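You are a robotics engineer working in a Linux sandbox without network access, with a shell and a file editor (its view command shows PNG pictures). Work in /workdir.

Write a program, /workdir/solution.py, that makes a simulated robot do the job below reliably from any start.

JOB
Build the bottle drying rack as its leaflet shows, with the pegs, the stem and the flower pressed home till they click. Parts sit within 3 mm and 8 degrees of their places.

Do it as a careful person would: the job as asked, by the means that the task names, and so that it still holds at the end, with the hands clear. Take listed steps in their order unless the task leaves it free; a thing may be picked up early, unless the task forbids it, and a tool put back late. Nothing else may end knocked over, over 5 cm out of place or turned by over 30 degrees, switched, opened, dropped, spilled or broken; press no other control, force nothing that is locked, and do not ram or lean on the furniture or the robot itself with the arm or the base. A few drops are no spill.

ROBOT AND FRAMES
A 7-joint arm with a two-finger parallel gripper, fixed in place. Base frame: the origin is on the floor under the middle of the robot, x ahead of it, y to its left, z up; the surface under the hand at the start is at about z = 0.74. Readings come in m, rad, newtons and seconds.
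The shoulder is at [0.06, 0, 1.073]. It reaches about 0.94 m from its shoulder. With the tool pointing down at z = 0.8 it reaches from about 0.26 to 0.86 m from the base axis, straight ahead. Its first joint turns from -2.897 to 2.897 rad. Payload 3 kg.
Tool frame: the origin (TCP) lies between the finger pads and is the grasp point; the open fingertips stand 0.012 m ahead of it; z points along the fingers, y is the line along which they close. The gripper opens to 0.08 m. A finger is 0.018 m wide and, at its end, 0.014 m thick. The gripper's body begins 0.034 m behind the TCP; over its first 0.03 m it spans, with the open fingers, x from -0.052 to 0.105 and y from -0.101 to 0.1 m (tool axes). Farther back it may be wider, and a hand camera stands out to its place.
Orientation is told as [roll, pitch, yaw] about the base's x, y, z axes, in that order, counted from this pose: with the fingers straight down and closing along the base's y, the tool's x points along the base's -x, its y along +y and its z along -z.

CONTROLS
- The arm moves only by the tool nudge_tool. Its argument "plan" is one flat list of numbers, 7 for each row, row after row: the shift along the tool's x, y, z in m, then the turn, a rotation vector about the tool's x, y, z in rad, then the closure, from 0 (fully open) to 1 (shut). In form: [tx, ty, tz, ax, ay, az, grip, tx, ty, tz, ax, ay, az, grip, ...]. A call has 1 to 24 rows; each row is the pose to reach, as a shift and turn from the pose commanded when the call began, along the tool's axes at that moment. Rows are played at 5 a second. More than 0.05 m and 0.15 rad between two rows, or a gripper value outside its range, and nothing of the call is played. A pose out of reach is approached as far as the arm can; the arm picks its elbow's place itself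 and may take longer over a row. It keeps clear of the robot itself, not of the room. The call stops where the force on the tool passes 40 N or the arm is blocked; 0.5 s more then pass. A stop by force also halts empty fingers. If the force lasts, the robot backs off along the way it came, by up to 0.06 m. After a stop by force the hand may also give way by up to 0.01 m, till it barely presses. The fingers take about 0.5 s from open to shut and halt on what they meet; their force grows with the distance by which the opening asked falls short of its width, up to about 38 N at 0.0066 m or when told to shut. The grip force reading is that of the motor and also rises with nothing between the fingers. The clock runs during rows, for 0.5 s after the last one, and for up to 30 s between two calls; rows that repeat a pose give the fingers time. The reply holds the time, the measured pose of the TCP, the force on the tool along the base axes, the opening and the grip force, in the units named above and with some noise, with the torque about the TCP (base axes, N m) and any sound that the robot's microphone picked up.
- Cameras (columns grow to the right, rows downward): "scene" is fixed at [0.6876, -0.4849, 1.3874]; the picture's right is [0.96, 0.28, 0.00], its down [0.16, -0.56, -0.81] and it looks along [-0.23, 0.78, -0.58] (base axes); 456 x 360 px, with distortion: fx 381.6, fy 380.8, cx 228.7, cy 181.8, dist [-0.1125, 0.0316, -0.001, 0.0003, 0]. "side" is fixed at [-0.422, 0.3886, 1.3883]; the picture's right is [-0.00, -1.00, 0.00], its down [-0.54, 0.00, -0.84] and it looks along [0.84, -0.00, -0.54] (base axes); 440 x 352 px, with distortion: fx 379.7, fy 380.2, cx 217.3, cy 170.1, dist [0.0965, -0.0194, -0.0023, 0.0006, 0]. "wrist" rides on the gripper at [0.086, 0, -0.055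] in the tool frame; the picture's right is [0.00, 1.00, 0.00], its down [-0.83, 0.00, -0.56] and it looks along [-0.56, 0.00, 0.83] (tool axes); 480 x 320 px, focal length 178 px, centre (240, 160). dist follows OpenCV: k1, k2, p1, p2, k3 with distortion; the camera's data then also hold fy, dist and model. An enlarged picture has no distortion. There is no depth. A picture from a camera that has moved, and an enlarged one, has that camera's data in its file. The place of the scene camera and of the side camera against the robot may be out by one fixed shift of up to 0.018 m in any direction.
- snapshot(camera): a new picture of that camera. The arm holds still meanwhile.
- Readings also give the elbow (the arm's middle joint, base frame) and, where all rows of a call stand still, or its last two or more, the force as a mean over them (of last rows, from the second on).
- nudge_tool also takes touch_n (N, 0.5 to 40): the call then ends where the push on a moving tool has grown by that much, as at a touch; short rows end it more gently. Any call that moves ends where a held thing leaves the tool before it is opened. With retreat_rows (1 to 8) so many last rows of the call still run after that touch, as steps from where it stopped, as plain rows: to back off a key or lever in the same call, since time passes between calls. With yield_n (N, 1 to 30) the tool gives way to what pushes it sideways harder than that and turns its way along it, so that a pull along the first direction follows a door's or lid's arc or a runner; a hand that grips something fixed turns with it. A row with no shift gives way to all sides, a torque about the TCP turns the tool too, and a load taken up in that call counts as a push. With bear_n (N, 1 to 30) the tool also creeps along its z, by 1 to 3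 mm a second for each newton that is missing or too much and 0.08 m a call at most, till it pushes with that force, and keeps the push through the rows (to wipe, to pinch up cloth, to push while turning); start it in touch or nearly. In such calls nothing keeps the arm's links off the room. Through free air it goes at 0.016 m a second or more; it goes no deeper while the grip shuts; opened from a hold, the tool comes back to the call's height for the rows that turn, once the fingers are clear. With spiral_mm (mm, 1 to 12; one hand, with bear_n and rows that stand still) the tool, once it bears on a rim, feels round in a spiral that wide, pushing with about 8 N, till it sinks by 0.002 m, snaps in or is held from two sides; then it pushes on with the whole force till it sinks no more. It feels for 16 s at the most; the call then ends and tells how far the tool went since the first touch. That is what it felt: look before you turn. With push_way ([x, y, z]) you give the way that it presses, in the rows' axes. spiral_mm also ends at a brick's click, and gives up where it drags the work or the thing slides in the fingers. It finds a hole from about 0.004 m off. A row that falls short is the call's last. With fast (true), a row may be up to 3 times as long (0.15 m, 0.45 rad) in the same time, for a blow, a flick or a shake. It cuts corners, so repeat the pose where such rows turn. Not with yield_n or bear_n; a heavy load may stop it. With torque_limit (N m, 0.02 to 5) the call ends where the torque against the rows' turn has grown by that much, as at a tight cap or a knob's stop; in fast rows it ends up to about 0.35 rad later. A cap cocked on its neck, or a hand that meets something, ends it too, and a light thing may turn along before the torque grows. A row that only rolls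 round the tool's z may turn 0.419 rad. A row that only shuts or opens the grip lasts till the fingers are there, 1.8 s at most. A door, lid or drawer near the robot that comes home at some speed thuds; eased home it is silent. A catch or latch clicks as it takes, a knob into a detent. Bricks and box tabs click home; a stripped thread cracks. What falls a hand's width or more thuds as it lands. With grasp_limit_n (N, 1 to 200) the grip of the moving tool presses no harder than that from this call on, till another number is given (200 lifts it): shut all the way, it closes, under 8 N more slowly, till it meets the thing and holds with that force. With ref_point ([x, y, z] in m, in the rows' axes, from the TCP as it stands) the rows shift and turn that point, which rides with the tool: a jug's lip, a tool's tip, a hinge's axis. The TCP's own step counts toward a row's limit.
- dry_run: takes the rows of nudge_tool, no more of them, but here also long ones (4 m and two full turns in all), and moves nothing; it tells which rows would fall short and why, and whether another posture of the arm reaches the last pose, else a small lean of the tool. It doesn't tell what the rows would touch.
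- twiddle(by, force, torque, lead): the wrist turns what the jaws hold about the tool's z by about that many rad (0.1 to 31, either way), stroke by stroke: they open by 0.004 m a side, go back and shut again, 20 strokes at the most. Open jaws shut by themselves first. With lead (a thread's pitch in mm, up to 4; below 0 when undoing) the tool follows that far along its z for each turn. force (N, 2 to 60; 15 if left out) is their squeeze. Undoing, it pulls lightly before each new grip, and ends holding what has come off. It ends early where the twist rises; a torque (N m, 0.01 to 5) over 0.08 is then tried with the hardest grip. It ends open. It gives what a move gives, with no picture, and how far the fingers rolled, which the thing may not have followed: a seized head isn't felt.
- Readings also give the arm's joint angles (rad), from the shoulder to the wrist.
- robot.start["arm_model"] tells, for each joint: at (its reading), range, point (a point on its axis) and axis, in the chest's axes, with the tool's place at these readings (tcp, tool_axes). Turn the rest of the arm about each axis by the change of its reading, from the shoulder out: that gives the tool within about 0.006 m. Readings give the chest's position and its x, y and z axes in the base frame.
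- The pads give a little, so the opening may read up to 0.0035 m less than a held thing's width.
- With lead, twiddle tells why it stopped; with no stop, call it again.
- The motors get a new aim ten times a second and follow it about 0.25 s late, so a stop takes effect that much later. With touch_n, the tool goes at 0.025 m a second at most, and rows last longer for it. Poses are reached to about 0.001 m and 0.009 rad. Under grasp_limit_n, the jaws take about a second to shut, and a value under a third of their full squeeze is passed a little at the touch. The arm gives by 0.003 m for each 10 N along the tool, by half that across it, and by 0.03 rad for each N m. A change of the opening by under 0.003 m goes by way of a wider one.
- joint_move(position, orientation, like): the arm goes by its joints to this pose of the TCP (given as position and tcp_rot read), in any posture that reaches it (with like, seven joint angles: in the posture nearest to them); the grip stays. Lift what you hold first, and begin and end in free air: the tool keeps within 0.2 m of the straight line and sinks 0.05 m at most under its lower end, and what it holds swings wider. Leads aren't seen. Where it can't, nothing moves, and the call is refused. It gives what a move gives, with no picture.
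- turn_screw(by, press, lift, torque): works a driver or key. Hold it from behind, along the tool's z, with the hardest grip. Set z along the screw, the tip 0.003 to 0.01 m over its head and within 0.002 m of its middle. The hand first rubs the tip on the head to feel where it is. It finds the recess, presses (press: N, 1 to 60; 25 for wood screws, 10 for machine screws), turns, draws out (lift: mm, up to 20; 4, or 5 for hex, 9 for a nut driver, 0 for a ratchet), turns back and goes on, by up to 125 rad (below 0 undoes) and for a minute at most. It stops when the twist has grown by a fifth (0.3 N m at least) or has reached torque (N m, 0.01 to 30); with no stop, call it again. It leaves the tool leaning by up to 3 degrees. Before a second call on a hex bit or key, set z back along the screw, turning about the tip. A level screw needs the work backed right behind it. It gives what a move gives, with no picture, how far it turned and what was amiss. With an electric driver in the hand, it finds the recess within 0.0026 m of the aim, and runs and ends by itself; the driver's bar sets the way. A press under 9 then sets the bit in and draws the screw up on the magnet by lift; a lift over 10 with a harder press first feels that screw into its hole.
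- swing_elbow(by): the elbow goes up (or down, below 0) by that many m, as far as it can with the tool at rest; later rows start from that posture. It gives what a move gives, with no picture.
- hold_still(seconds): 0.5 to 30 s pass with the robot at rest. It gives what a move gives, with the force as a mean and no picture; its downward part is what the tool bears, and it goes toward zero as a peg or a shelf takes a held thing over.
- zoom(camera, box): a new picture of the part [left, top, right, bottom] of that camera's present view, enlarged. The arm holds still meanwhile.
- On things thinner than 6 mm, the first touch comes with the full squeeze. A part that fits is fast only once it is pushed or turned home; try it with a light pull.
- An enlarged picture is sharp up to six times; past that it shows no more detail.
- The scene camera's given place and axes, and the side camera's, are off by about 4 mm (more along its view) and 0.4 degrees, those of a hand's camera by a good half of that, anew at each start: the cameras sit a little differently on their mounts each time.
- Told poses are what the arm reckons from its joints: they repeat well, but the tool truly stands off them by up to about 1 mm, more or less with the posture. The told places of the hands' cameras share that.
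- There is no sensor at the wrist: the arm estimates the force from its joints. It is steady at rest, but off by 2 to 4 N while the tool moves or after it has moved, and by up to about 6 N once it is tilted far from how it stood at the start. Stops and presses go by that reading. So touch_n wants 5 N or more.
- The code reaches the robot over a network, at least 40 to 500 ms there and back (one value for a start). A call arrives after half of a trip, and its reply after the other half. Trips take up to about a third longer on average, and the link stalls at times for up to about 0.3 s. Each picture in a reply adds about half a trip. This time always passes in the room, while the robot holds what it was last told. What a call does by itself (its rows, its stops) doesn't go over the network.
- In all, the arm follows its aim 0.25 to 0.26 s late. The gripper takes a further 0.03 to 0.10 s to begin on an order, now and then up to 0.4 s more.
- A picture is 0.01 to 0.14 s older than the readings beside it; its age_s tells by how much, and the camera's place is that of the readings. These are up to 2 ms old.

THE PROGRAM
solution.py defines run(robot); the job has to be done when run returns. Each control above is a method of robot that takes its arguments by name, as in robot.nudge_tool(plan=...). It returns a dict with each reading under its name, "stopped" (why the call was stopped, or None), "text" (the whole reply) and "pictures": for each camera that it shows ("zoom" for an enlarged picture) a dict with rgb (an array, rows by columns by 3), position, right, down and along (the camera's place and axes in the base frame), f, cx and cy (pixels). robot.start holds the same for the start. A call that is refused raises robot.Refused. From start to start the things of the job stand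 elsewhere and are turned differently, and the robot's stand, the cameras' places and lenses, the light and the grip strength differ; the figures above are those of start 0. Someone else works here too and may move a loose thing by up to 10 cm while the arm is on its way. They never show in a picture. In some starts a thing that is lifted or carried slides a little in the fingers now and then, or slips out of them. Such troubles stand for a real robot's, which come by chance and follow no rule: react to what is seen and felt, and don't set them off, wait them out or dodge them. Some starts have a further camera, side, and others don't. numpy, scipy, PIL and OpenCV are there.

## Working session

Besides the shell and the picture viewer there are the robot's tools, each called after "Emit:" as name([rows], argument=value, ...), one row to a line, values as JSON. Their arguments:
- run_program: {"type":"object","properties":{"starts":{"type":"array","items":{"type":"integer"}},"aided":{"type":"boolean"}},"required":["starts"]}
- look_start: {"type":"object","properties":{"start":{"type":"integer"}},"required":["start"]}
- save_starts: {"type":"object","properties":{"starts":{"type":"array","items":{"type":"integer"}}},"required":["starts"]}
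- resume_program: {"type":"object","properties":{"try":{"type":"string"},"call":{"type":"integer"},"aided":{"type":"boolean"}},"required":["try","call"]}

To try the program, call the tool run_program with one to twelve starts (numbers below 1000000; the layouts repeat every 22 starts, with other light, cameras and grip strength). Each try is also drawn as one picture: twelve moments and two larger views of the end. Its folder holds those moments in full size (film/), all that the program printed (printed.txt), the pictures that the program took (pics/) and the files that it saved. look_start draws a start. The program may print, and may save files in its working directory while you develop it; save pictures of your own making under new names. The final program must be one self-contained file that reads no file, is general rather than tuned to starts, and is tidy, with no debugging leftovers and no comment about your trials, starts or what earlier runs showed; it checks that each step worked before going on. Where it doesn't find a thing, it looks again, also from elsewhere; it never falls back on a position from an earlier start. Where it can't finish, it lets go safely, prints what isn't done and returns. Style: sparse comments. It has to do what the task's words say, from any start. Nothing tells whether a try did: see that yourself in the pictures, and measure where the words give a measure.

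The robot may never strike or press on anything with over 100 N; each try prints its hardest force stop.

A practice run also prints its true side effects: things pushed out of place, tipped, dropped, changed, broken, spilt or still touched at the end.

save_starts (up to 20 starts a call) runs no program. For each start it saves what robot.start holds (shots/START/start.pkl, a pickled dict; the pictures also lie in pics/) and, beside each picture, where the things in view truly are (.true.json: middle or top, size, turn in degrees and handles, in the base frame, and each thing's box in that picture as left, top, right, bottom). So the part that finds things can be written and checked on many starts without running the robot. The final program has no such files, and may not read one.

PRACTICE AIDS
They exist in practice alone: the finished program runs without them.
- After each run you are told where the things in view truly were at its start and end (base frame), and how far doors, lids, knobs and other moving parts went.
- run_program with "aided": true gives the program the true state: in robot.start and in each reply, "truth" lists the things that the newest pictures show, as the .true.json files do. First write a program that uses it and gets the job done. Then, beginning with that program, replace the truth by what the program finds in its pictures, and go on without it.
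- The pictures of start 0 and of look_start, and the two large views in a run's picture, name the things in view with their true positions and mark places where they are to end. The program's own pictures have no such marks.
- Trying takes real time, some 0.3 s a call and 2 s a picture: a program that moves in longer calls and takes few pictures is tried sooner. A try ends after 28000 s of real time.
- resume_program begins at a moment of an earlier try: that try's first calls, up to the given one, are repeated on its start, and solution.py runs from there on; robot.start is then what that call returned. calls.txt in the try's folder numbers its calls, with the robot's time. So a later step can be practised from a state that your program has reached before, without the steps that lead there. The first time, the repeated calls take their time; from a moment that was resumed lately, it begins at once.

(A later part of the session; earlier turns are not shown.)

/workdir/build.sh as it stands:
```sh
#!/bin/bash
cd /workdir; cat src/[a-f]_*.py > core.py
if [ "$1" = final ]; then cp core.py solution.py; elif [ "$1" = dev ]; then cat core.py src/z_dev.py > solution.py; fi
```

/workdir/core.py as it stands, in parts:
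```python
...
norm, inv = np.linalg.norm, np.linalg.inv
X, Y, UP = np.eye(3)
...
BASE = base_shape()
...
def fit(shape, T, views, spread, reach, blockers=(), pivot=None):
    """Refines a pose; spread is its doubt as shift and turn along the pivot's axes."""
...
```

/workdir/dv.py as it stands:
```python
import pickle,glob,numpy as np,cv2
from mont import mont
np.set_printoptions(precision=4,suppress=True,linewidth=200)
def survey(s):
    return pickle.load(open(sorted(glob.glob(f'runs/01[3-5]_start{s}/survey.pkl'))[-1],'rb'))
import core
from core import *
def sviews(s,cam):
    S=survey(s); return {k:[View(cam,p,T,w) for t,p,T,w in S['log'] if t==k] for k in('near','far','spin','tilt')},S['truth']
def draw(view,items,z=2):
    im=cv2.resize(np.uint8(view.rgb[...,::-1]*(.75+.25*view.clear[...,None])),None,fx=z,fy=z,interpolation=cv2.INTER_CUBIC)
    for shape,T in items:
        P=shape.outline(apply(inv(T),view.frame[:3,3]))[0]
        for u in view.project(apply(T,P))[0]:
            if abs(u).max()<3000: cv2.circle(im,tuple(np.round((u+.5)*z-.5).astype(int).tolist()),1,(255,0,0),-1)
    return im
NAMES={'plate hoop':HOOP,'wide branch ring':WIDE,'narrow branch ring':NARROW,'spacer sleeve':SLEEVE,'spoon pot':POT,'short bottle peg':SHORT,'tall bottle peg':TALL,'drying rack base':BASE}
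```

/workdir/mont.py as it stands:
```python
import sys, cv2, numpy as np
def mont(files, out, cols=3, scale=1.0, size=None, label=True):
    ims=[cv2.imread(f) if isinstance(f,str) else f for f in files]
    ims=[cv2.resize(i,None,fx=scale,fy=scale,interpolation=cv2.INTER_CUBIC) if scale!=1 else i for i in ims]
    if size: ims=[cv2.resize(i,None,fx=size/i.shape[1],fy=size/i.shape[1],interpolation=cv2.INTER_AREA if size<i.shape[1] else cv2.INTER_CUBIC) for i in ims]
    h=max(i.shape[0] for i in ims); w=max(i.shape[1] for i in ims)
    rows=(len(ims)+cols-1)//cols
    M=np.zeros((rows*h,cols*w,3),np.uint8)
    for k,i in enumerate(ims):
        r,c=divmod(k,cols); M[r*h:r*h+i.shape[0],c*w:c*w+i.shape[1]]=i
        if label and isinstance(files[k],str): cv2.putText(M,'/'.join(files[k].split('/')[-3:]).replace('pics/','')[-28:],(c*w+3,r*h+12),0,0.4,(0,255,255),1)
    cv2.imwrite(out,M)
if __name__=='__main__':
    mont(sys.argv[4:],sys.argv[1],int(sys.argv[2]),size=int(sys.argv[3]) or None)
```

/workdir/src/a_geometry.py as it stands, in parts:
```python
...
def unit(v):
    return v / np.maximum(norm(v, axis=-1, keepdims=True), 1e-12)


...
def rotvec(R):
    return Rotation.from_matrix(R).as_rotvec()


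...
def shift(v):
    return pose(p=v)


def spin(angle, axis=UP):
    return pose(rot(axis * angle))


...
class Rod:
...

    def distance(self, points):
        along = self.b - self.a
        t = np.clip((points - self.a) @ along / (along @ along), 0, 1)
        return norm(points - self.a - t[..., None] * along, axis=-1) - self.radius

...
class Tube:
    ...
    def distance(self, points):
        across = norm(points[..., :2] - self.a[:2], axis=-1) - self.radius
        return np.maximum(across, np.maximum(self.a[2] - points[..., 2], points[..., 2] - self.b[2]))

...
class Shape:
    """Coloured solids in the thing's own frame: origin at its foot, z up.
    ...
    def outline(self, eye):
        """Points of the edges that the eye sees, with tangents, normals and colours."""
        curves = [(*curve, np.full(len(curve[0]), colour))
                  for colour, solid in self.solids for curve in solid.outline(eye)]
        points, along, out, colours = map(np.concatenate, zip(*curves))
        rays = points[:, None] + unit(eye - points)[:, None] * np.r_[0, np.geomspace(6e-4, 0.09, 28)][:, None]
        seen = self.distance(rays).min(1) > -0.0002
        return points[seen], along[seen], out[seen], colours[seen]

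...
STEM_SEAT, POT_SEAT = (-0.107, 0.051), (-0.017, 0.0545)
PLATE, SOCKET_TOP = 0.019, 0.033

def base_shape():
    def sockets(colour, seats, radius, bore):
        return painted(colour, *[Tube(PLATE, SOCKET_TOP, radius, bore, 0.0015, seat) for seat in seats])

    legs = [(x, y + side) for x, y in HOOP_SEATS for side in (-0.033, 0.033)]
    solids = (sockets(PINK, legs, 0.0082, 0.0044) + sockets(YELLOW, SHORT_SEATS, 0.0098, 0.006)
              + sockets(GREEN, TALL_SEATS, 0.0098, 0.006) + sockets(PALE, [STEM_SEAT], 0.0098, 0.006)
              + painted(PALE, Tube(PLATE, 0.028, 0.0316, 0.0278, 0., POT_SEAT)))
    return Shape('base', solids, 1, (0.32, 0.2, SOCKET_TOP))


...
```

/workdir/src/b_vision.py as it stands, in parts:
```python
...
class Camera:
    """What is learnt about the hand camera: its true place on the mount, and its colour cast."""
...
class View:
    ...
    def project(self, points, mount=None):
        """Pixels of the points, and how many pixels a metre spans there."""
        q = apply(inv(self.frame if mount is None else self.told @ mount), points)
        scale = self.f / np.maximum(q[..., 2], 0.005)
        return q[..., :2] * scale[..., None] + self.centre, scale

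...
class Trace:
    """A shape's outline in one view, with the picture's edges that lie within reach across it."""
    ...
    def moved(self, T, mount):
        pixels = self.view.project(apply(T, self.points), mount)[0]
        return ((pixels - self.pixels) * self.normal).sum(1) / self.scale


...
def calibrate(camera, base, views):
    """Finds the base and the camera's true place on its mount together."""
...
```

View /workdir/v/a.png

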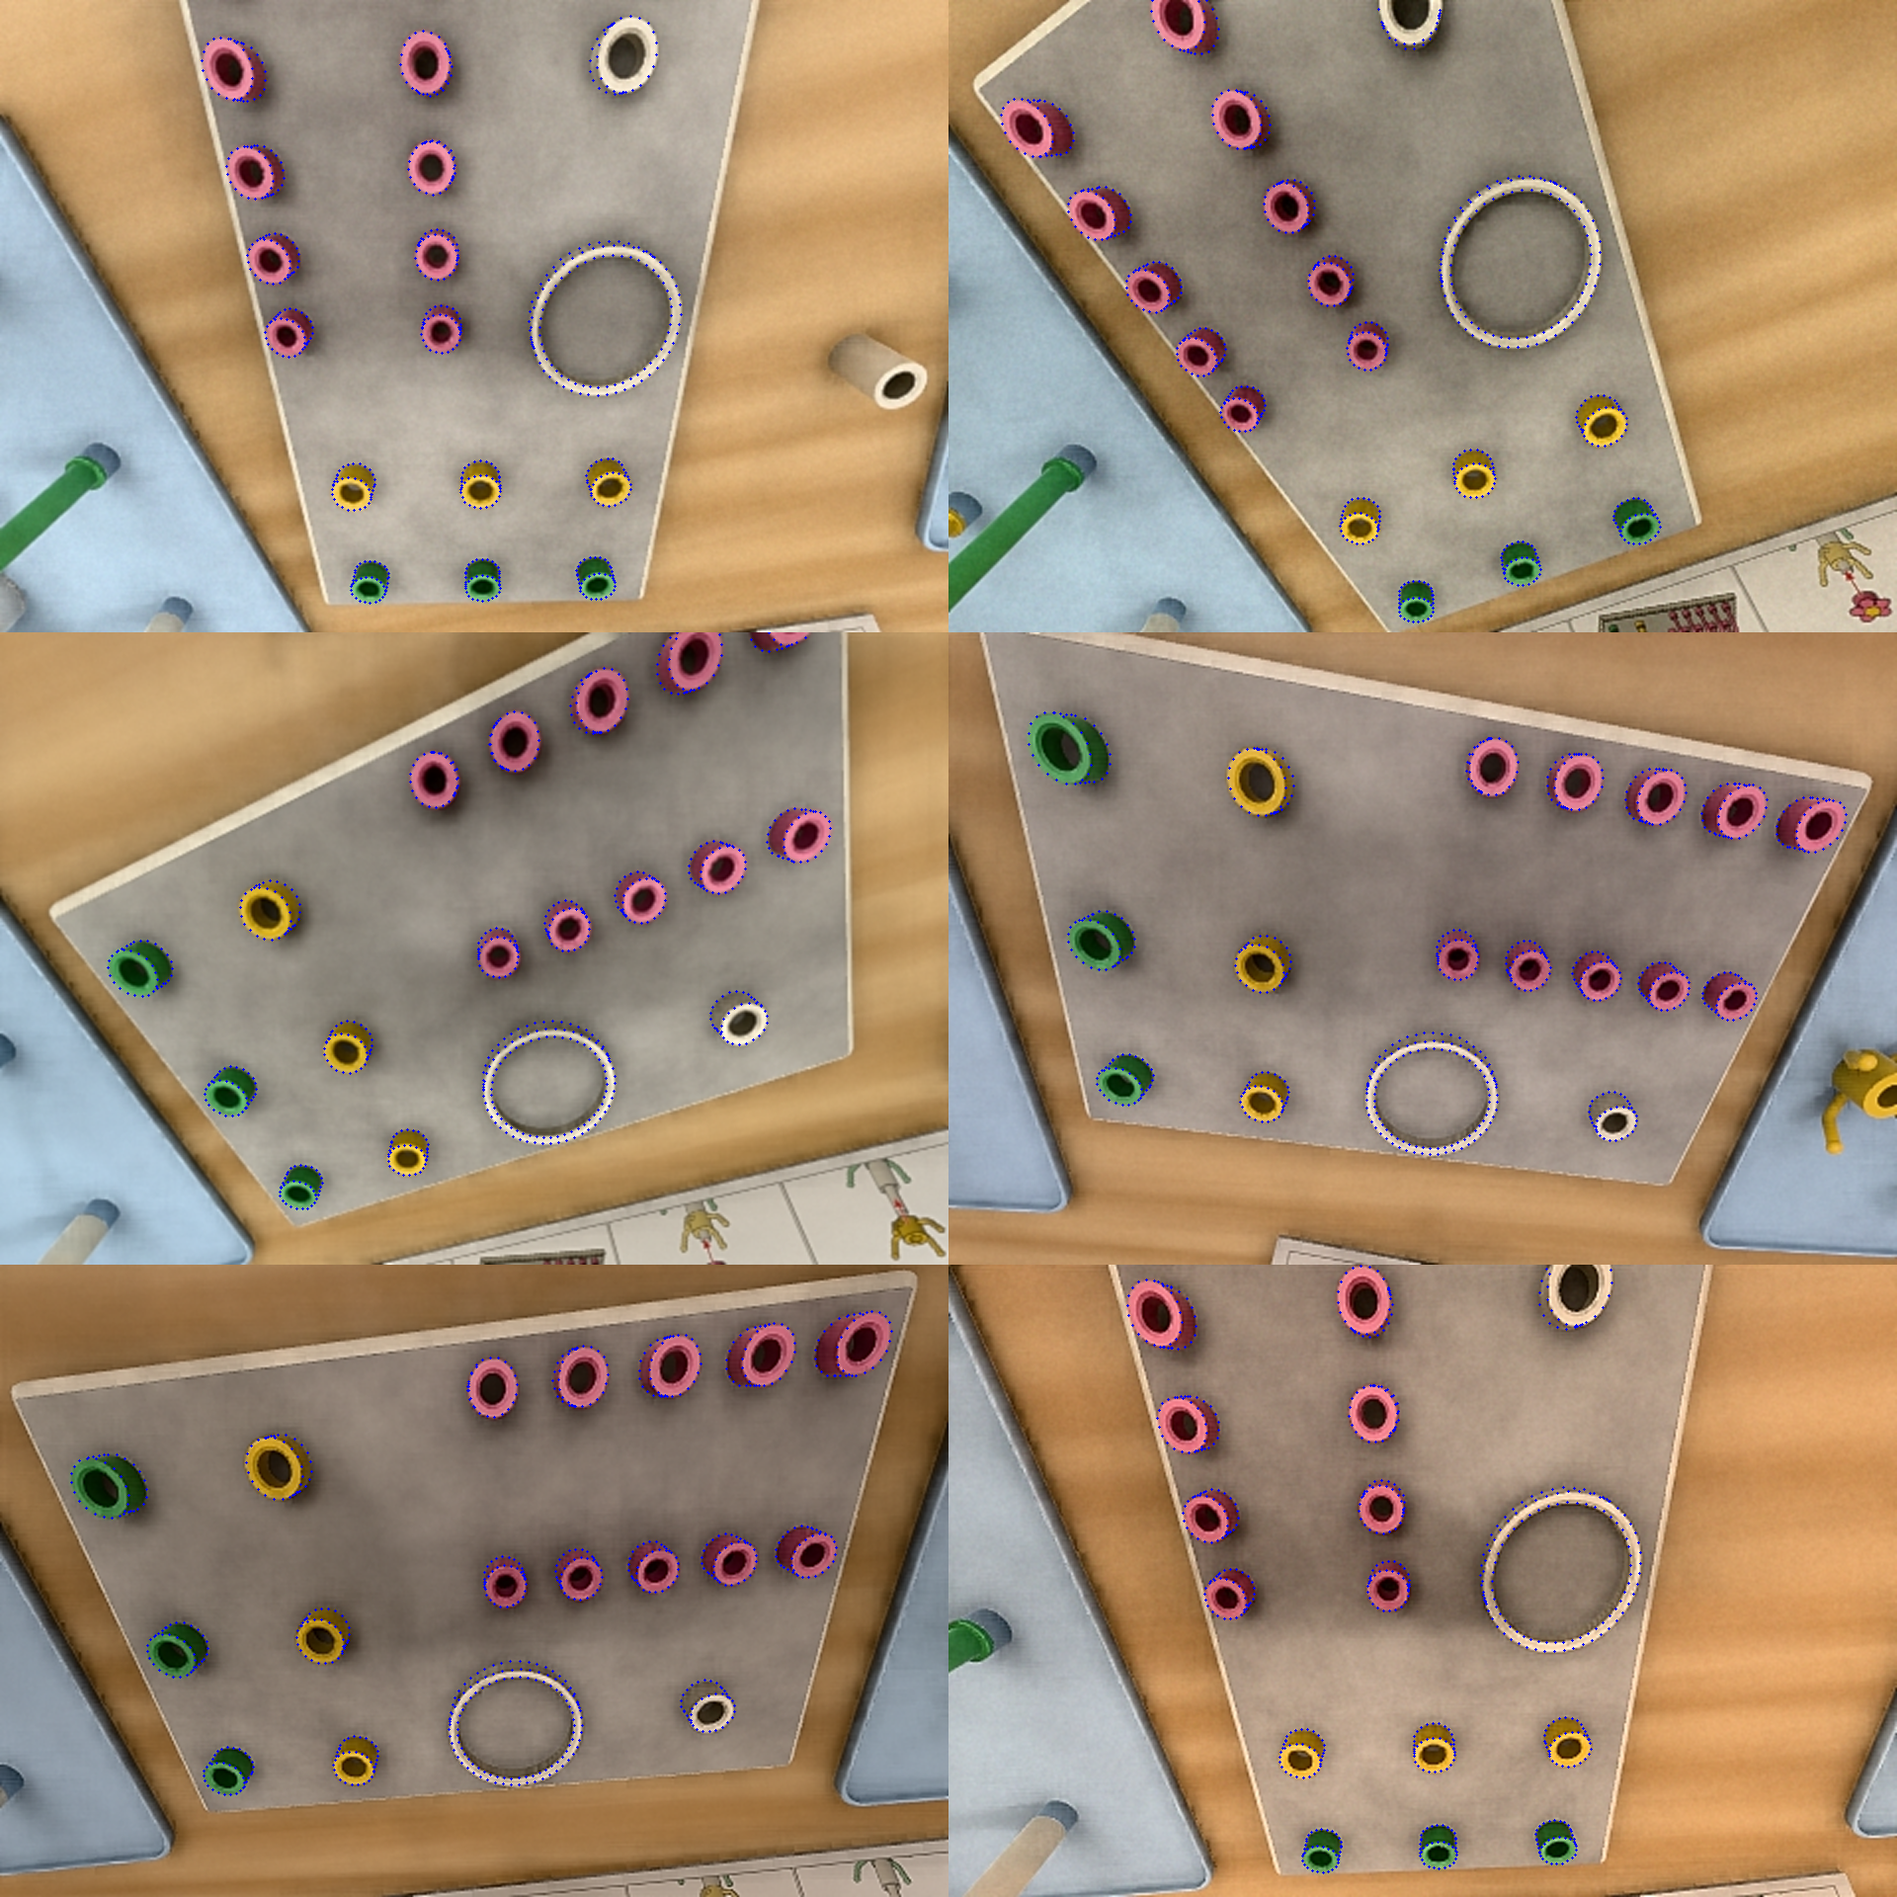

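```bash
cd /workdir && python3 - <<'E'
from dv import *
for s in (2,4,9,11):
    print([t for t in survey(s)['truth'] if 'base' in t['name']])
E
```

```text
[{'name': 'drying rack base', 'centre': [0.193, -0.504, 0.756], 'size': [0.32, 0.2, 0.033], 'yaw': -42.0, 'tilt': 0, 'foot_top_z': [0.74, 0.773]}]
[{'name': 'drying rack base', 'centre': [0.508, -0.161, 0.756], 'size': [0.32, 0.2, 0.033], 'yaw': -86.0, 'tilt': 0, 'foot_top_z': [0.74, 0.773]}]
[{'name': 'drying rack base', 'centre': [0.471, 0.401, 0.756], 'size': [0.32, 0.2, 0.033], 'yaw': -46.0, 'tilt': 0, 'foot_top_z': [0.74, 0.773]}]
[{'name': 'drying rack base', 'centre': [0.473, -0.013, 0.756], 'size': [0.32, 0.2, 0.033], 'yaw': 30.0, 'tilt': 0, 'foot_top_z': [0.74, 0.773]}]
```

```bash
cd /workdir && cat > t_base2.py <<'E'
from dv import *
res={}
for s in range(12):
    cam=Camera(); V,truth=sviews(s,cam)
    b=[t for t in truth if 'base' in t['name']][0]; B0=shift(np.r_[b['centre'][:2],.74])@spin(np.radians(b['yaw']))
    B,q=calibrate(cam,B0,V['spin']+V['tilt'])
    if s in(2,4,9,11):
      print(s,(B-B0)[:3,3]*1e3,rotvec((B@inv(B0))[:3,:3]))
      for k in V:
        for v in V[k]:
            T,q=fit(BASE,B,[v],np.array([.005,.005,.0001,.0001,.0001,.02]),.004)
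            print('   ',k,(T-B0)[:2,3]*1e3,'%.2f'%q,end=';')
      print()
    for v in V['spin']+V['tilt']:
        T,q=fit(BASE,B,[v],np.array([.003,.003,.003,.01,.01,.01]),.0015)
        for i,(c,so) in enumerate(BASE.solids):
            one=Shape.__new__(Shape); one.solids=[(c,so)]
            tr=Trace(one,T,v,cam.mount,.001,())
            if len(tr.points)<30: continue
            P=tr.points; e=1e-5; top=(abs(P[:,2]-so.b[2])<1e-6); bot=abs(P[:,2]-so.a[2])<1e-6; rad=unit((P-so.a)*[1,1,0]); inner=norm((P-so.a)[:,:2],axis=1)<so.radius-1e-4
            cols=[]
            for d in (X+0*P,Y+0*P,UP*(top&~inner)[:,None],UP*bot[:,None],UP*inner[:,None],rad*~inner[:,None],rad*inner[:,None]):
                tr.points=P+e*d; cols.append(tr.moved(T,cam.mount)/e)
            k=(tr.weights*np.exp(-(tr.gaps/.0008)**2)).argmax(1); r=np.arange(len(k))
            res.setdefault(i,[]).append(np.c_[np.array(cols).T,tr.gaps[r,k],tr.weights[r,k]])
for i in res:
    A=np.vstack(res[i]); w=A[:,8]; x=np.zeros(7)
    for it in range(8):
        ww=w/(1+((A[:,7]-A[:,:7]@x)/.0003)**2); x=np.linalg.solve(A[:,:7].T*ww@A[:,:7]+1e-3*np.eye(7),A[:,:7].T@(ww*A[:,7]))
    print(i,BASE.solids[i][1].a[:2]+x[:2],'dtop,dbot,dinner,dr,dbore',x[2:]*1e3)
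E
python3 t_base2.py
```

```text
2 [ 1.0801 -2.941  -0.4857] [-0.0016  0.0001 -0.012 ]
    near [ 1.087  -4.0151] 0.77;    near [ 1.1095 -3.2939] 0.73;    near [ 1.1157 -2.6837] 0.73;    near [ 0.8638 -2.6431] 0.74;    near [ 0.7033 -2.5147] 0.79;    far [ 1.2314 -2.7503] 0.77;    far [ 1.4025 -2.4008] 0.79;    far [ 1.527  -3.3941] 0.78;    far [ 1.4149 -3.878 ] 0.81;    spin [ 1.2737 -2.8468] 0.85;    spin [ 1.0567 -2.9811] 0.86;    spin [ 1.1474 -2.882 ] 0.83;    spin [ 0.9211 -2.9627] 0.83;    tilt [ 1.0438 -3.0489] 0.85;    tilt [ 1.0121 -3.0035] 0.85;
4 [ 1.2477 -3.6046 -0.437 ] [-0.0004 -0.0005  0.004 ]
    near [ 0.9367 -3.7825] 0.76;    near [ 1.6261 -3.9113] 0.74;    near [ 1.3521 -3.5269] 0.75;    near [ 1.5092 -3.7418] 0.74;    near [ 1.5387 -4.4046] 0.78;    far [ 1.6217 -4.2093] 0.76;    far [ 1.3351 -3.9651] 0.81;    far [ 1.4963 -4.019 ] 0.77;    far [ 1.0538 -4.2992] 0.76;    spin [ 1.1155 -3.8138] 0.84;    spin [ 1.155  -3.5128] 0.85;    spin [ 1.1859 -3.5927] 0.84;    spin [ 1.4217 -3.5586] 0.85;    tilt [ 1.3385 -3.6123] 0.84;    tilt [ 1.2875 -3.5524] 0.84;
9 [ 3.3802 -2.4635 -0.314 ] [-0.002  -0.001   0.0017]
    near [ 2.5509 -3.3962] 0.76;    near [ 2.9839 -2.7163] 0.70;    near [ 2.7046 -2.2313] 0.68;    near [ 3.2652 -1.9619] 0.70;    near [ 4.428  -1.5455] 0.72;    far [ 5.0204 -2.2708] 0.80;    far [ 3.9573 -2.3742] 0.78;    far [ 3.2538 -2.7249] 0.78;    far [ 3.3075 -3.8372] 0.80;    spin [ 3.3619 -2.4908] 0.86;    spin [ 3.2248 -2.4194] 0.86;    spin [ 3.4246 -2.3943] 0.85;    spin [ 3.388  -2.5148] 0.86;    tilt [ 3.4753 -2.4787] 0.85;    tilt [ 3.454 -2.494] 0.85;
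11 [ 3.0896  0.539  -0.3515] [ 0.0011 -0.0021 -0.0129]
    near [ 5.8274 -0.473 ] 0.73;    near [4.7737 0.3861] 0.70;    near [3.3474 1.6661] 0.71;    near [2.0953 1.63  ] 0.71;    near [0.6123 1.3957] 0.71;    far [1.2965 3.1124] 0.69;    far [3.3329 2.9492] 0.68;    far [4.8595 2.3311] 0.70;    far [6.1639 1.7259] 0.69;    spin [3.1677 0.2992] 0.81;    spin [3.1809 0.4028] 0.82;    spin [3.0522 0.4333] 0.82;    spin [3.1349 0.7686] 0.81;    tilt [2.9973 0.7175] 0.81;    tilt [2.9866 0.708 ] 0.82;
0 [-0.0166 -0.0813] dtop,dbot,dinner,dr,dbore [-0.2742  0.4631  0.     -0.0653  0.    ]
1 [-0.0167 -0.0154] dtop,dbot,dinner,dr,dbore [-0.147   0.783   0.     -0.0412  0.    ]
2 [-0.0465 -0.0814] dtop,dbot,dinner,dr,dbore [-0.2546  0.4388  0.     -0.0746  0.    ]
3 [-0.0467 -0.0155] dtop,dbot,dinner,dr,dbore [-0.1525  0.5709  0.     -0.0536  0.    ]
4 [-0.0765 -0.0814] dtop,dbot,dinner,dr,dbore [-0.2201  0.4145  0.     -0.076   0.    ]
5 [-0.0766 -0.0155] dtop,dbot,dinner,dr,dbore [-0.1378  0.5867  0.     -0.0615  0.    ]
6 [-0.1065 -0.0815] dtop,dbot,dinner,dr,dbore [-0.2718  0.3954  0.     -0.0724  0.    ]
7 [-0.1066 -0.0156] dtop,dbot,dinner,dr,dbore [-0.198   0.502   0.     -0.0702  0.    ]
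8 [-0.1364 -0.0816] dtop,dbot,dinner,dr,dbore [-0.3712  0.3313  0.     -0.0842  0.    ]
9 [-0.1365 -0.0157] dtop,dbot,dinner,dr,dbore [-0.1795  0.5284  0.     -0.0768  0.    ]
10 [ 0.0633 -0.0651] dtop,dbot,dinner,dr,dbore [-0.3643  0.6713  0.     -0.0598  0.    ]
11 [ 0.0631 -0.0001] dtop,dbot,dinner,dr,dbore [-0.2723  0.8547  0.     -0.0425  0.    ]
12 [0.063  0.0648] dtop,dbot,dinner,dr,dbore [-0.254   0.9016  0.     -0.0373  0.    ]
13 [ 0.1283 -0.0649] dtop,dbot,dinner,dr,dbore [-0.5341  0.2782  0.     -0.1397  0.    ]
14 [0.1281 0.    ] dtop,dbot,dinner,dr,dbore [-0.3788  0.4699  0.     -0.1143  0.    ]
15 [0.128 0.065] dtop,dbot,dinner,dr,dbore [-0.374   0.4605  0.     -0.1209  0.    ]
16 [-0.1068  0.0513] dtop,dbot,dinner,dr,dbore [-0.1831 -0.0785  0.     -0.0427  0.    ]
17 [-0.0169  0.0545] dtop,dbot,dinner,dr,dbore [ 0.8921  0.2322 -0.7294 -0.1035 -0.0419]
```

```bash
cd /workdir && python3 - <<'E'
import re
p='src/a_geometry.py'; s=open(p).read()
s=s.replace('''    def distance(self, points):
        along = self.b - self.a''','''    def distance(self, points, hollow=False):
        along = self.b - self.a''')
s=s.replace('''    def distance(self, points):
        across = norm(points[..., :2] - self.a[:2], axis=-1) - self.radius
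        return''','''    def distance(self, points, hollow=False):
        r = norm(points[..., :2] - self.a[:2], axis=-1)
        across = r - self.radius
        if hollow and self.bore:
            across = np.maximum(across, self.bore + self.chamfer - r)
        return''')
s=s.replace('''    def distance(self, points):
        q = (points''','''    def distance(self, points, hollow=False):
        q = (points''')
s=s.replace('''    def distance(self, points):
        return np.min([solid.distance(points) for''','''    def distance(self, points, hollow=False):
        return np.min([solid.distance(points, hollow) for''')
s=s.replace("seen = self.distance(rays).min(1)","seen = self.distance(rays, hollow=True).min(1)")
s=s.replace("PLATE, SOCKET_TOP = 0.019, 0.033","PLATE, SOCKET_TOP = 0.0198, 0.033")
s=s.replace("Tube(PLATE, 0.028, 0.0316, 0.0278, 0., POT_SEAT)","Tube(PLATE, 0.029, 0.0315, 0.0278, 0.0015, POT_SEAT)")
open(p,'w').write(s)
E
./build.sh; sed -i "s/V\['spin'\]+V\['tilt'\])$/V['spin']+V['tilt']+V['near'][1:4]+V['far'])/" t_base2.py; python3 t_base2.py
cat > t_leaf.py <<'E'
from dv import *
from scipy.optimize import least_squares
cam=Camera(); V,truth=sviews(4,cam)
ims=[]
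for v in V['near'][1:4]+V['far'][1:]:
    ims.append(draw(v,[]))
mont(ims,'v/a.png',2)
E
python3 t_leaf.py
```

```text
2 [ 1.057  -2.9262 -0.4923] [-0.0014  0.0006 -0.0106]
    near [ 0.9741 -3.2821] 0.73;    near [ 1.337 -2.959] 0.65;    near [ 0.9737 -2.6579] 0.63;    near [ 0.8954 -2.8431] 0.66;    near [ 1.0307 -2.8253] 0.74;    far [ 1.1971 -3.2371] 0.74;    far [ 1.0008 -2.5972] 0.70;    far [ 1.2048 -3.1347] 0.74;    far [ 1.073  -3.2768] 0.79;    spin [ 1.2504 -2.8431] 0.86;    spin [ 1.0285 -2.9725] 0.87;    spin [ 1.1448 -2.8764] 0.85;    spin [ 0.8895 -2.9525] 0.85;    tilt [ 1.1175 -2.9155] 0.86;    tilt [ 0.8944 -2.9843] 0.87;
4 [ 1.2018 -3.6239 -0.4224] [-0.0004  0.0003  0.0041]
    near [ 1.1394 -3.4292] 0.71;    near [ 1.7174 -3.5896] 0.68;    near [ 1.1836 -3.2625] 0.68;    near [ 1.3992 -3.9033] 0.67;    near [ 1.2223 -4.1271] 0.74;    far [ 1.6853 -3.9624] 0.77;    far [ 1.1432 -3.845 ] 0.77;    far [ 1.2426 -3.7572] 0.71;    far [ 1.1642 -3.8439] 0.73;    spin [ 1.074  -3.8103] 0.86;    spin [ 1.1053 -3.5497] 0.87;    spin [ 1.1486 -3.5956] 0.86;    spin [ 1.3914 -3.5822] 0.87;    tilt [ 1.2295 -3.5903] 0.85;    tilt [ 1.2058 -3.5612] 0.86;
9 [ 3.361  -2.4706 -0.3383] [-0.0018 -0.0001 -0.0001]
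    near [ 3.3701 -2.684 ] 0.70;    near [ 3.3181 -2.252 ] 0.63;    near [ 2.7473 -2.1543] 0.58;    near [ 2.8775 -2.2813] 0.61;    near [ 3.3111 -2.2749] 0.67;    far [ 3.8901 -2.4193] 0.79;    far [ 3.4474 -2.4028] 0.73;    far [ 3.1364 -2.316 ] 0.73;    far [ 3.7502 -3.0163] 0.74;    spin [ 3.3201 -2.5062] 0.87;    spin [ 3.2173 -2.4388] 0.88;    spin [ 3.4083 -2.3932] 0.87;    spin [ 3.3845 -2.5482] 0.87;    tilt [ 3.5299 -2.6464] 0.86;    tilt [ 3.3468 -2.3981] 0.87;
11 [ 3.0824  0.5197 -0.6219] [ 0.0007 -0.0027 -0.009 ]
    near [ 3.7594 -0.4287] 0.69;    near [3.7325 0.4107] 0.64;    near [2.8777 0.896 ] 0.63;    near [3.038  0.7925] 0.65;    near [2.5075 0.8999] 0.65;    far [2.6447 2.2061] 0.68;    far [3.5697 1.5184] 0.60;    far [3.8959 1.3215] 0.64;    far [3.6637 0.4117] 0.73;    spin [3.182  0.2693] 0.83;    spin [3.1602 0.3964] 0.84;    spin [3.0132 0.4319] 0.83;    spin [3.1571 0.7663] 0.83;    tilt [2.7948 1.0969] 0.82;    tilt [2.9562 0.4616] 0.84;
0 [-0.0166 -0.0813] dtop,dbot,dinner,dr,dbore [-0.2944 -0.3446  0.4586 -0.0631 -0.072 ]
1 [-0.0167 -0.0154] dtop,dbot,dinner,dr,dbore [-0.1468  0.0316  0.4811 -0.0406  0.0017]
2 [-0.0465 -0.0814] dtop,dbot,dinner,dr,dbore [-0.2729 -0.3598  0.4432 -0.0715 -0.0553]
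3 [-0.0467 -0.0155] dtop,dbot,dinner,dr,dbore [-0.1385 -0.1847  0.328  -0.0539 -0.0245]
4 [-0.0765 -0.0814] dtop,dbot,dinner,dr,dbore [-0.2358 -0.3951  0.4444 -0.0757 -0.0692]
5 [-0.0766 -0.0155] dtop,dbot,dinner,dr,dbore [-0.1495 -0.18    0.4464 -0.0572 -0.036 ]
6 [-0.1064 -0.0815] dtop,dbot,dinner,dr,dbore [-0.262  -0.3756  0.4598 -0.0675 -0.0961]
7 [-0.1066 -0.0156] dtop,dbot,dinner,dr,dbore [-0.1801 -0.256   0.4139 -0.0678 -0.0509]
8 [-0.1364 -0.0816] dtop,dbot,dinner,dr,dbore [-0.3533 -0.4531  0.4577 -0.0838 -0.1753]
9 [-0.1365 -0.0157] dtop,dbot,dinner,dr,dbore [-0.1554 -0.2261  0.4887 -0.0698 -0.139 ]
10 [ 0.0633 -0.0651] dtop,dbot,dinner,dr,dbore [-0.3777 -0.0791  0.3772 -0.0568 -0.1296]
11 [ 0.0631 -0.0001] dtop,dbot,dinner,dr,dbore [-0.2891  0.0797  0.4059 -0.0412 -0.1266]
12 [0.0629 0.0648] dtop,dbot,dinner,dr,dbore [-0.1907  0.2076  0.5034 -0.0354 -0.1164]
13 [ 0.1282 -0.0649] dtop,dbot,dinner,dr,dbore [-0.5381 -0.4772  0.3885 -0.1304 -0.1331]
14 [0.1281 0.    ] dtop,dbot,dinner,dr,dbore [-0.3981 -0.3471  0.3706 -0.1123 -0.0969]
15 [0.1279 0.065 ] dtop,dbot,dinner,dr,dbore [-0.3308 -0.2673  0.5173 -0.1162 -0.1351]
16 [-0.1068  0.0513] dtop,dbot,dinner,dr,dbore [-0.1248 -0.7612  0.5147 -0.0515 -0.108 ]
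17 [-0.0169  0.0545] dtop,dbot,dinner,dr,dbore [-0.0344 -0.4324 -0.1492 -0.0144 -0.0519]
```

View /workdir/v/a.png

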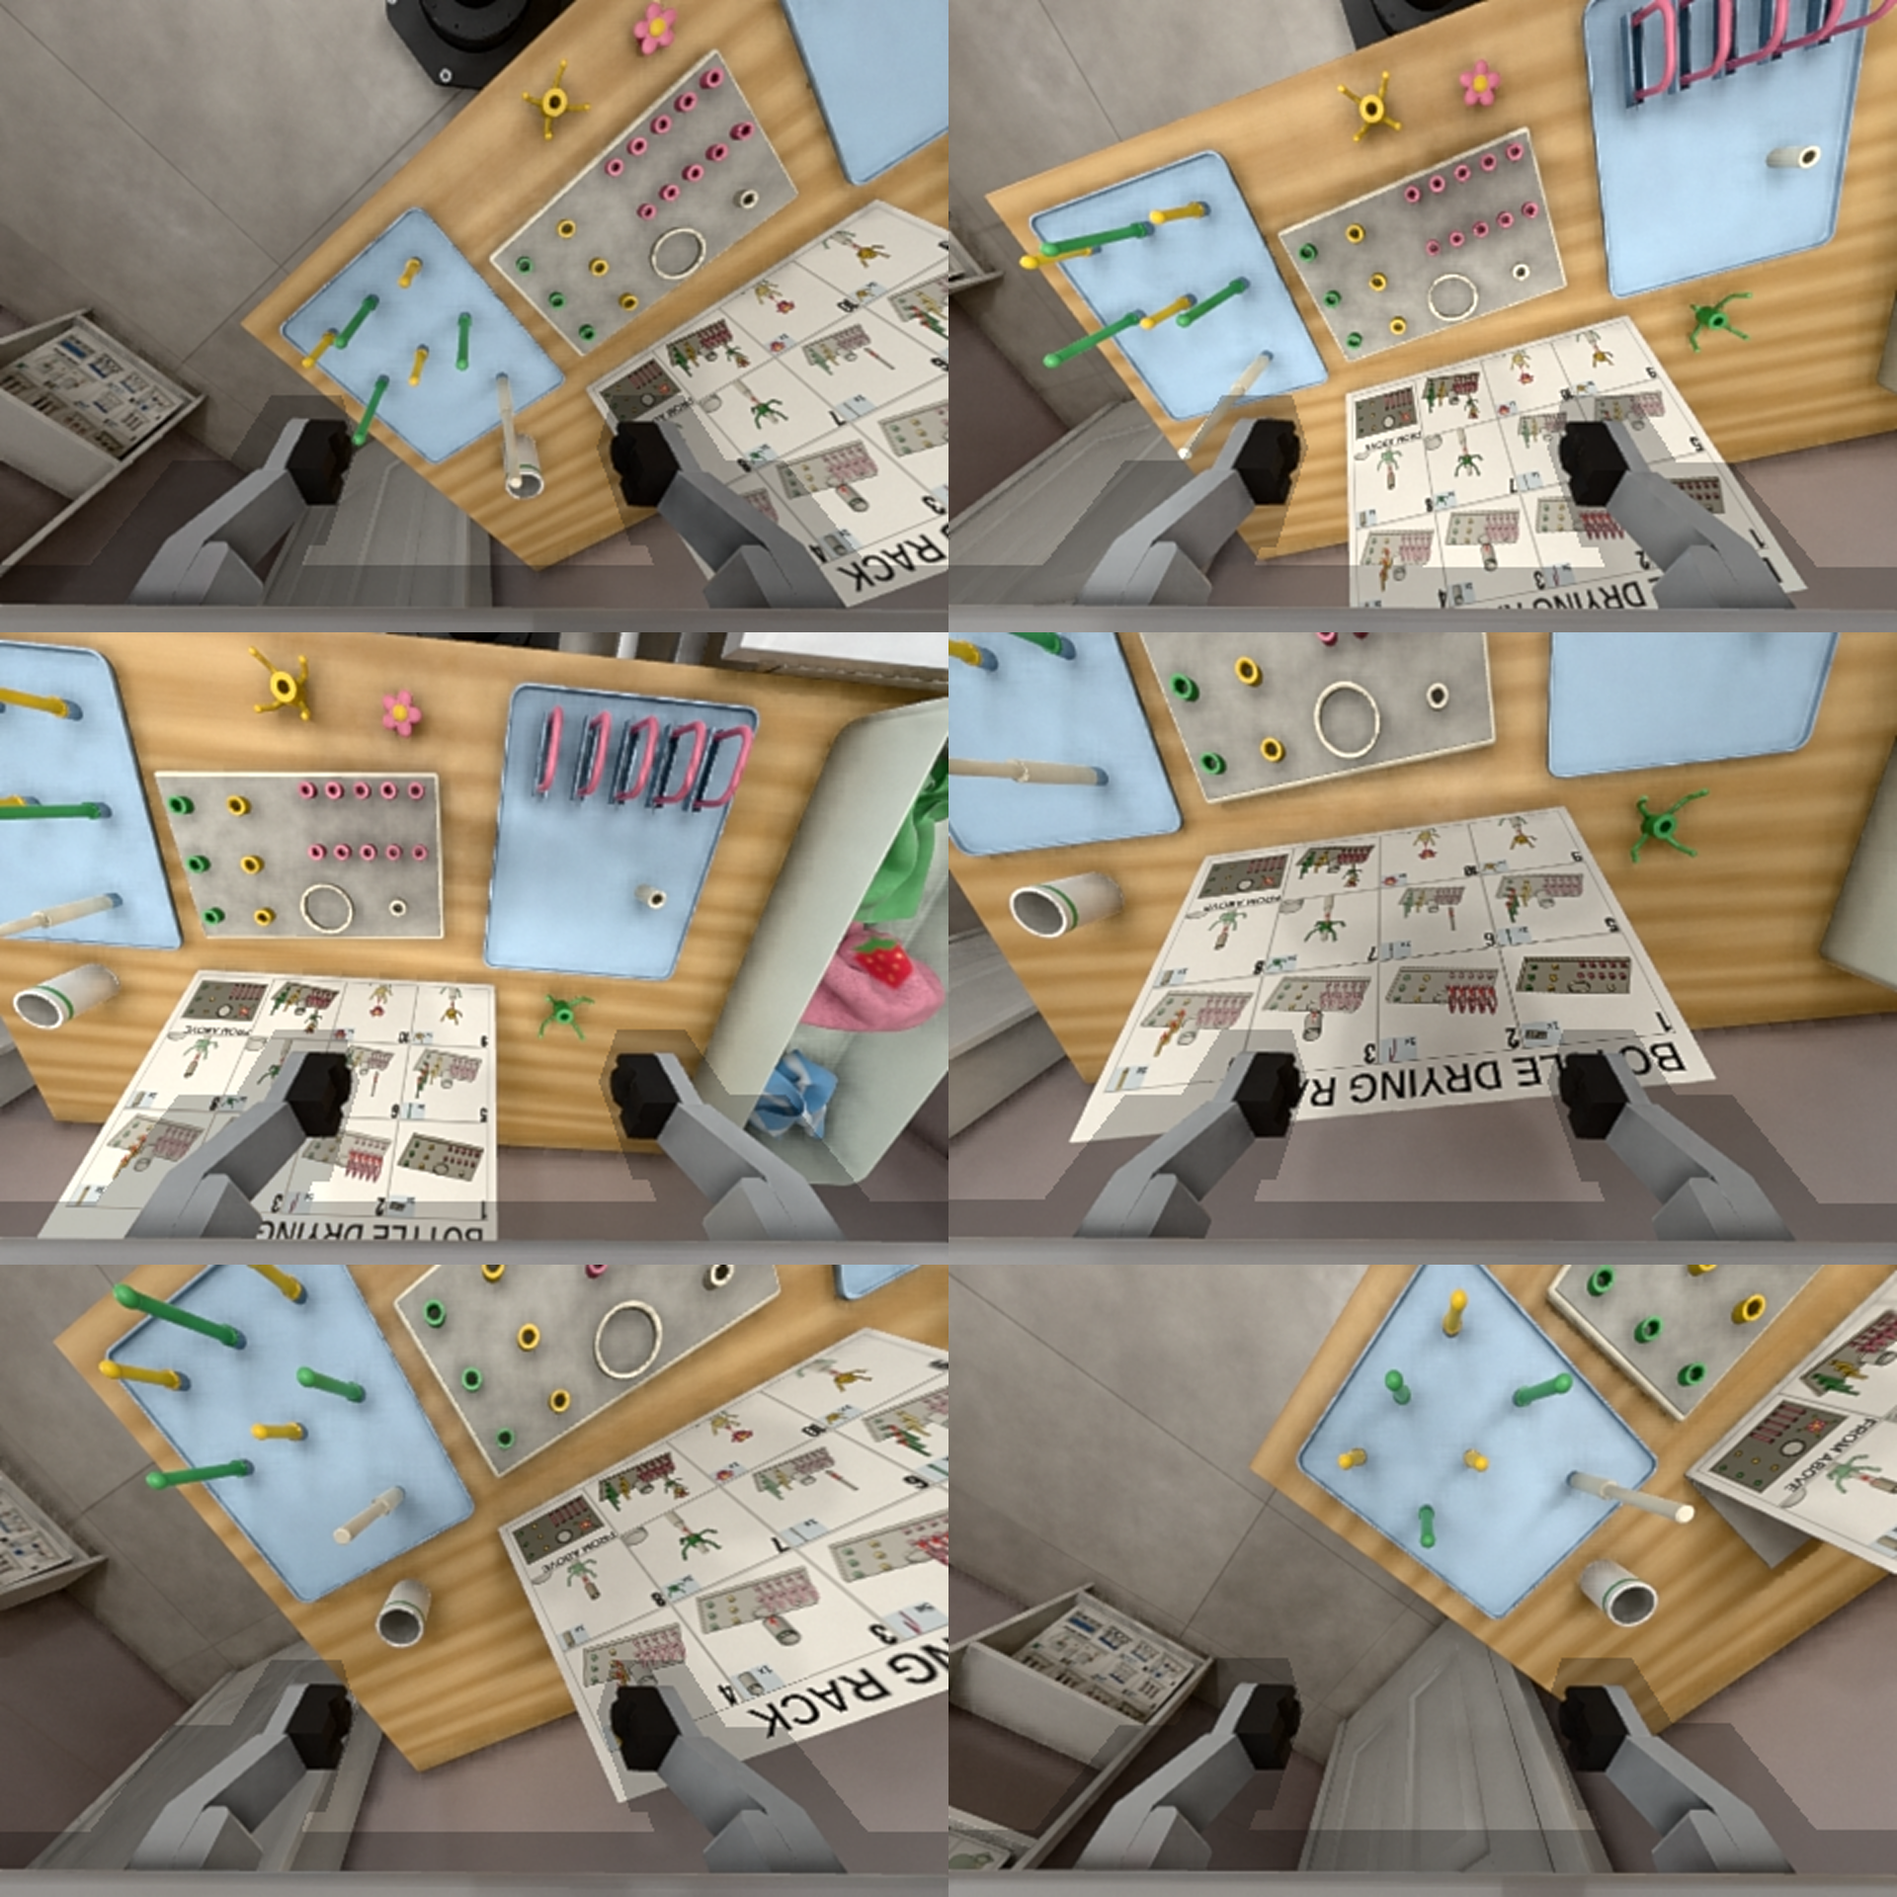

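```bash
cd /workdir && cat > t_leaf.py <<'E'
from dv import *
from scipy.optimize import least_squares
cam=Camera(); V,truth=sviews(4,cam)
b=[t for t in truth if 'base' in t['name']][0]; B0=shift(np.r_[b['centre'][:2],.74])@spin(np.radians(b['yaw']))
calibrate(cam,B0,V['spin']+V['tilt']+V['far'])
vs=V['near'][1:4]+V['far'][1:]
C={'a':{0:(594,393),1:(403,398),2:(201,343),3:(260,228),4:(504,267),5:(746,210)},'b':{0:(886,202),1:(688,320),2:(500,358),3:(623,177),4:(879,65)},'at':{3:(124,517),4:(627,543),0:(860,612)},'bt':{1:(868,597),3:(776,452)}}
P={}
for k,o in C.items():
    r=least_squares(lambda p:np.concatenate([vs[i].project(p)[0]-(np.array(u)/2-.25) for i,u in o.items()]),[.8,0,.8]); P[k]=r.x; print(k,r.x,abs(r.fun).max())
print(norm(P['a']-P['b']),norm(P['at']-P['bt']),P['at']-P['a'],P['bt']-P['b'],norm(P['at']-P['a']))
E
python3 t_leaf.py
```

```text
a [ 0.6748 -0.3394  0.746 ] 0.5962419192549788
b [0.6672 0.0793 0.7455] 1.0830907104653988
at [ 0.8024 -0.3057  1.021 ] 31.364394616741038
bt [0.8144 0.0809 1.0061] 0.35092873877988495
0.41874519931209475 0.38704610985526766 [0.1276 0.0337 0.275 ] [0.1473 0.0016 0.2606] 0.3050612053476165
```

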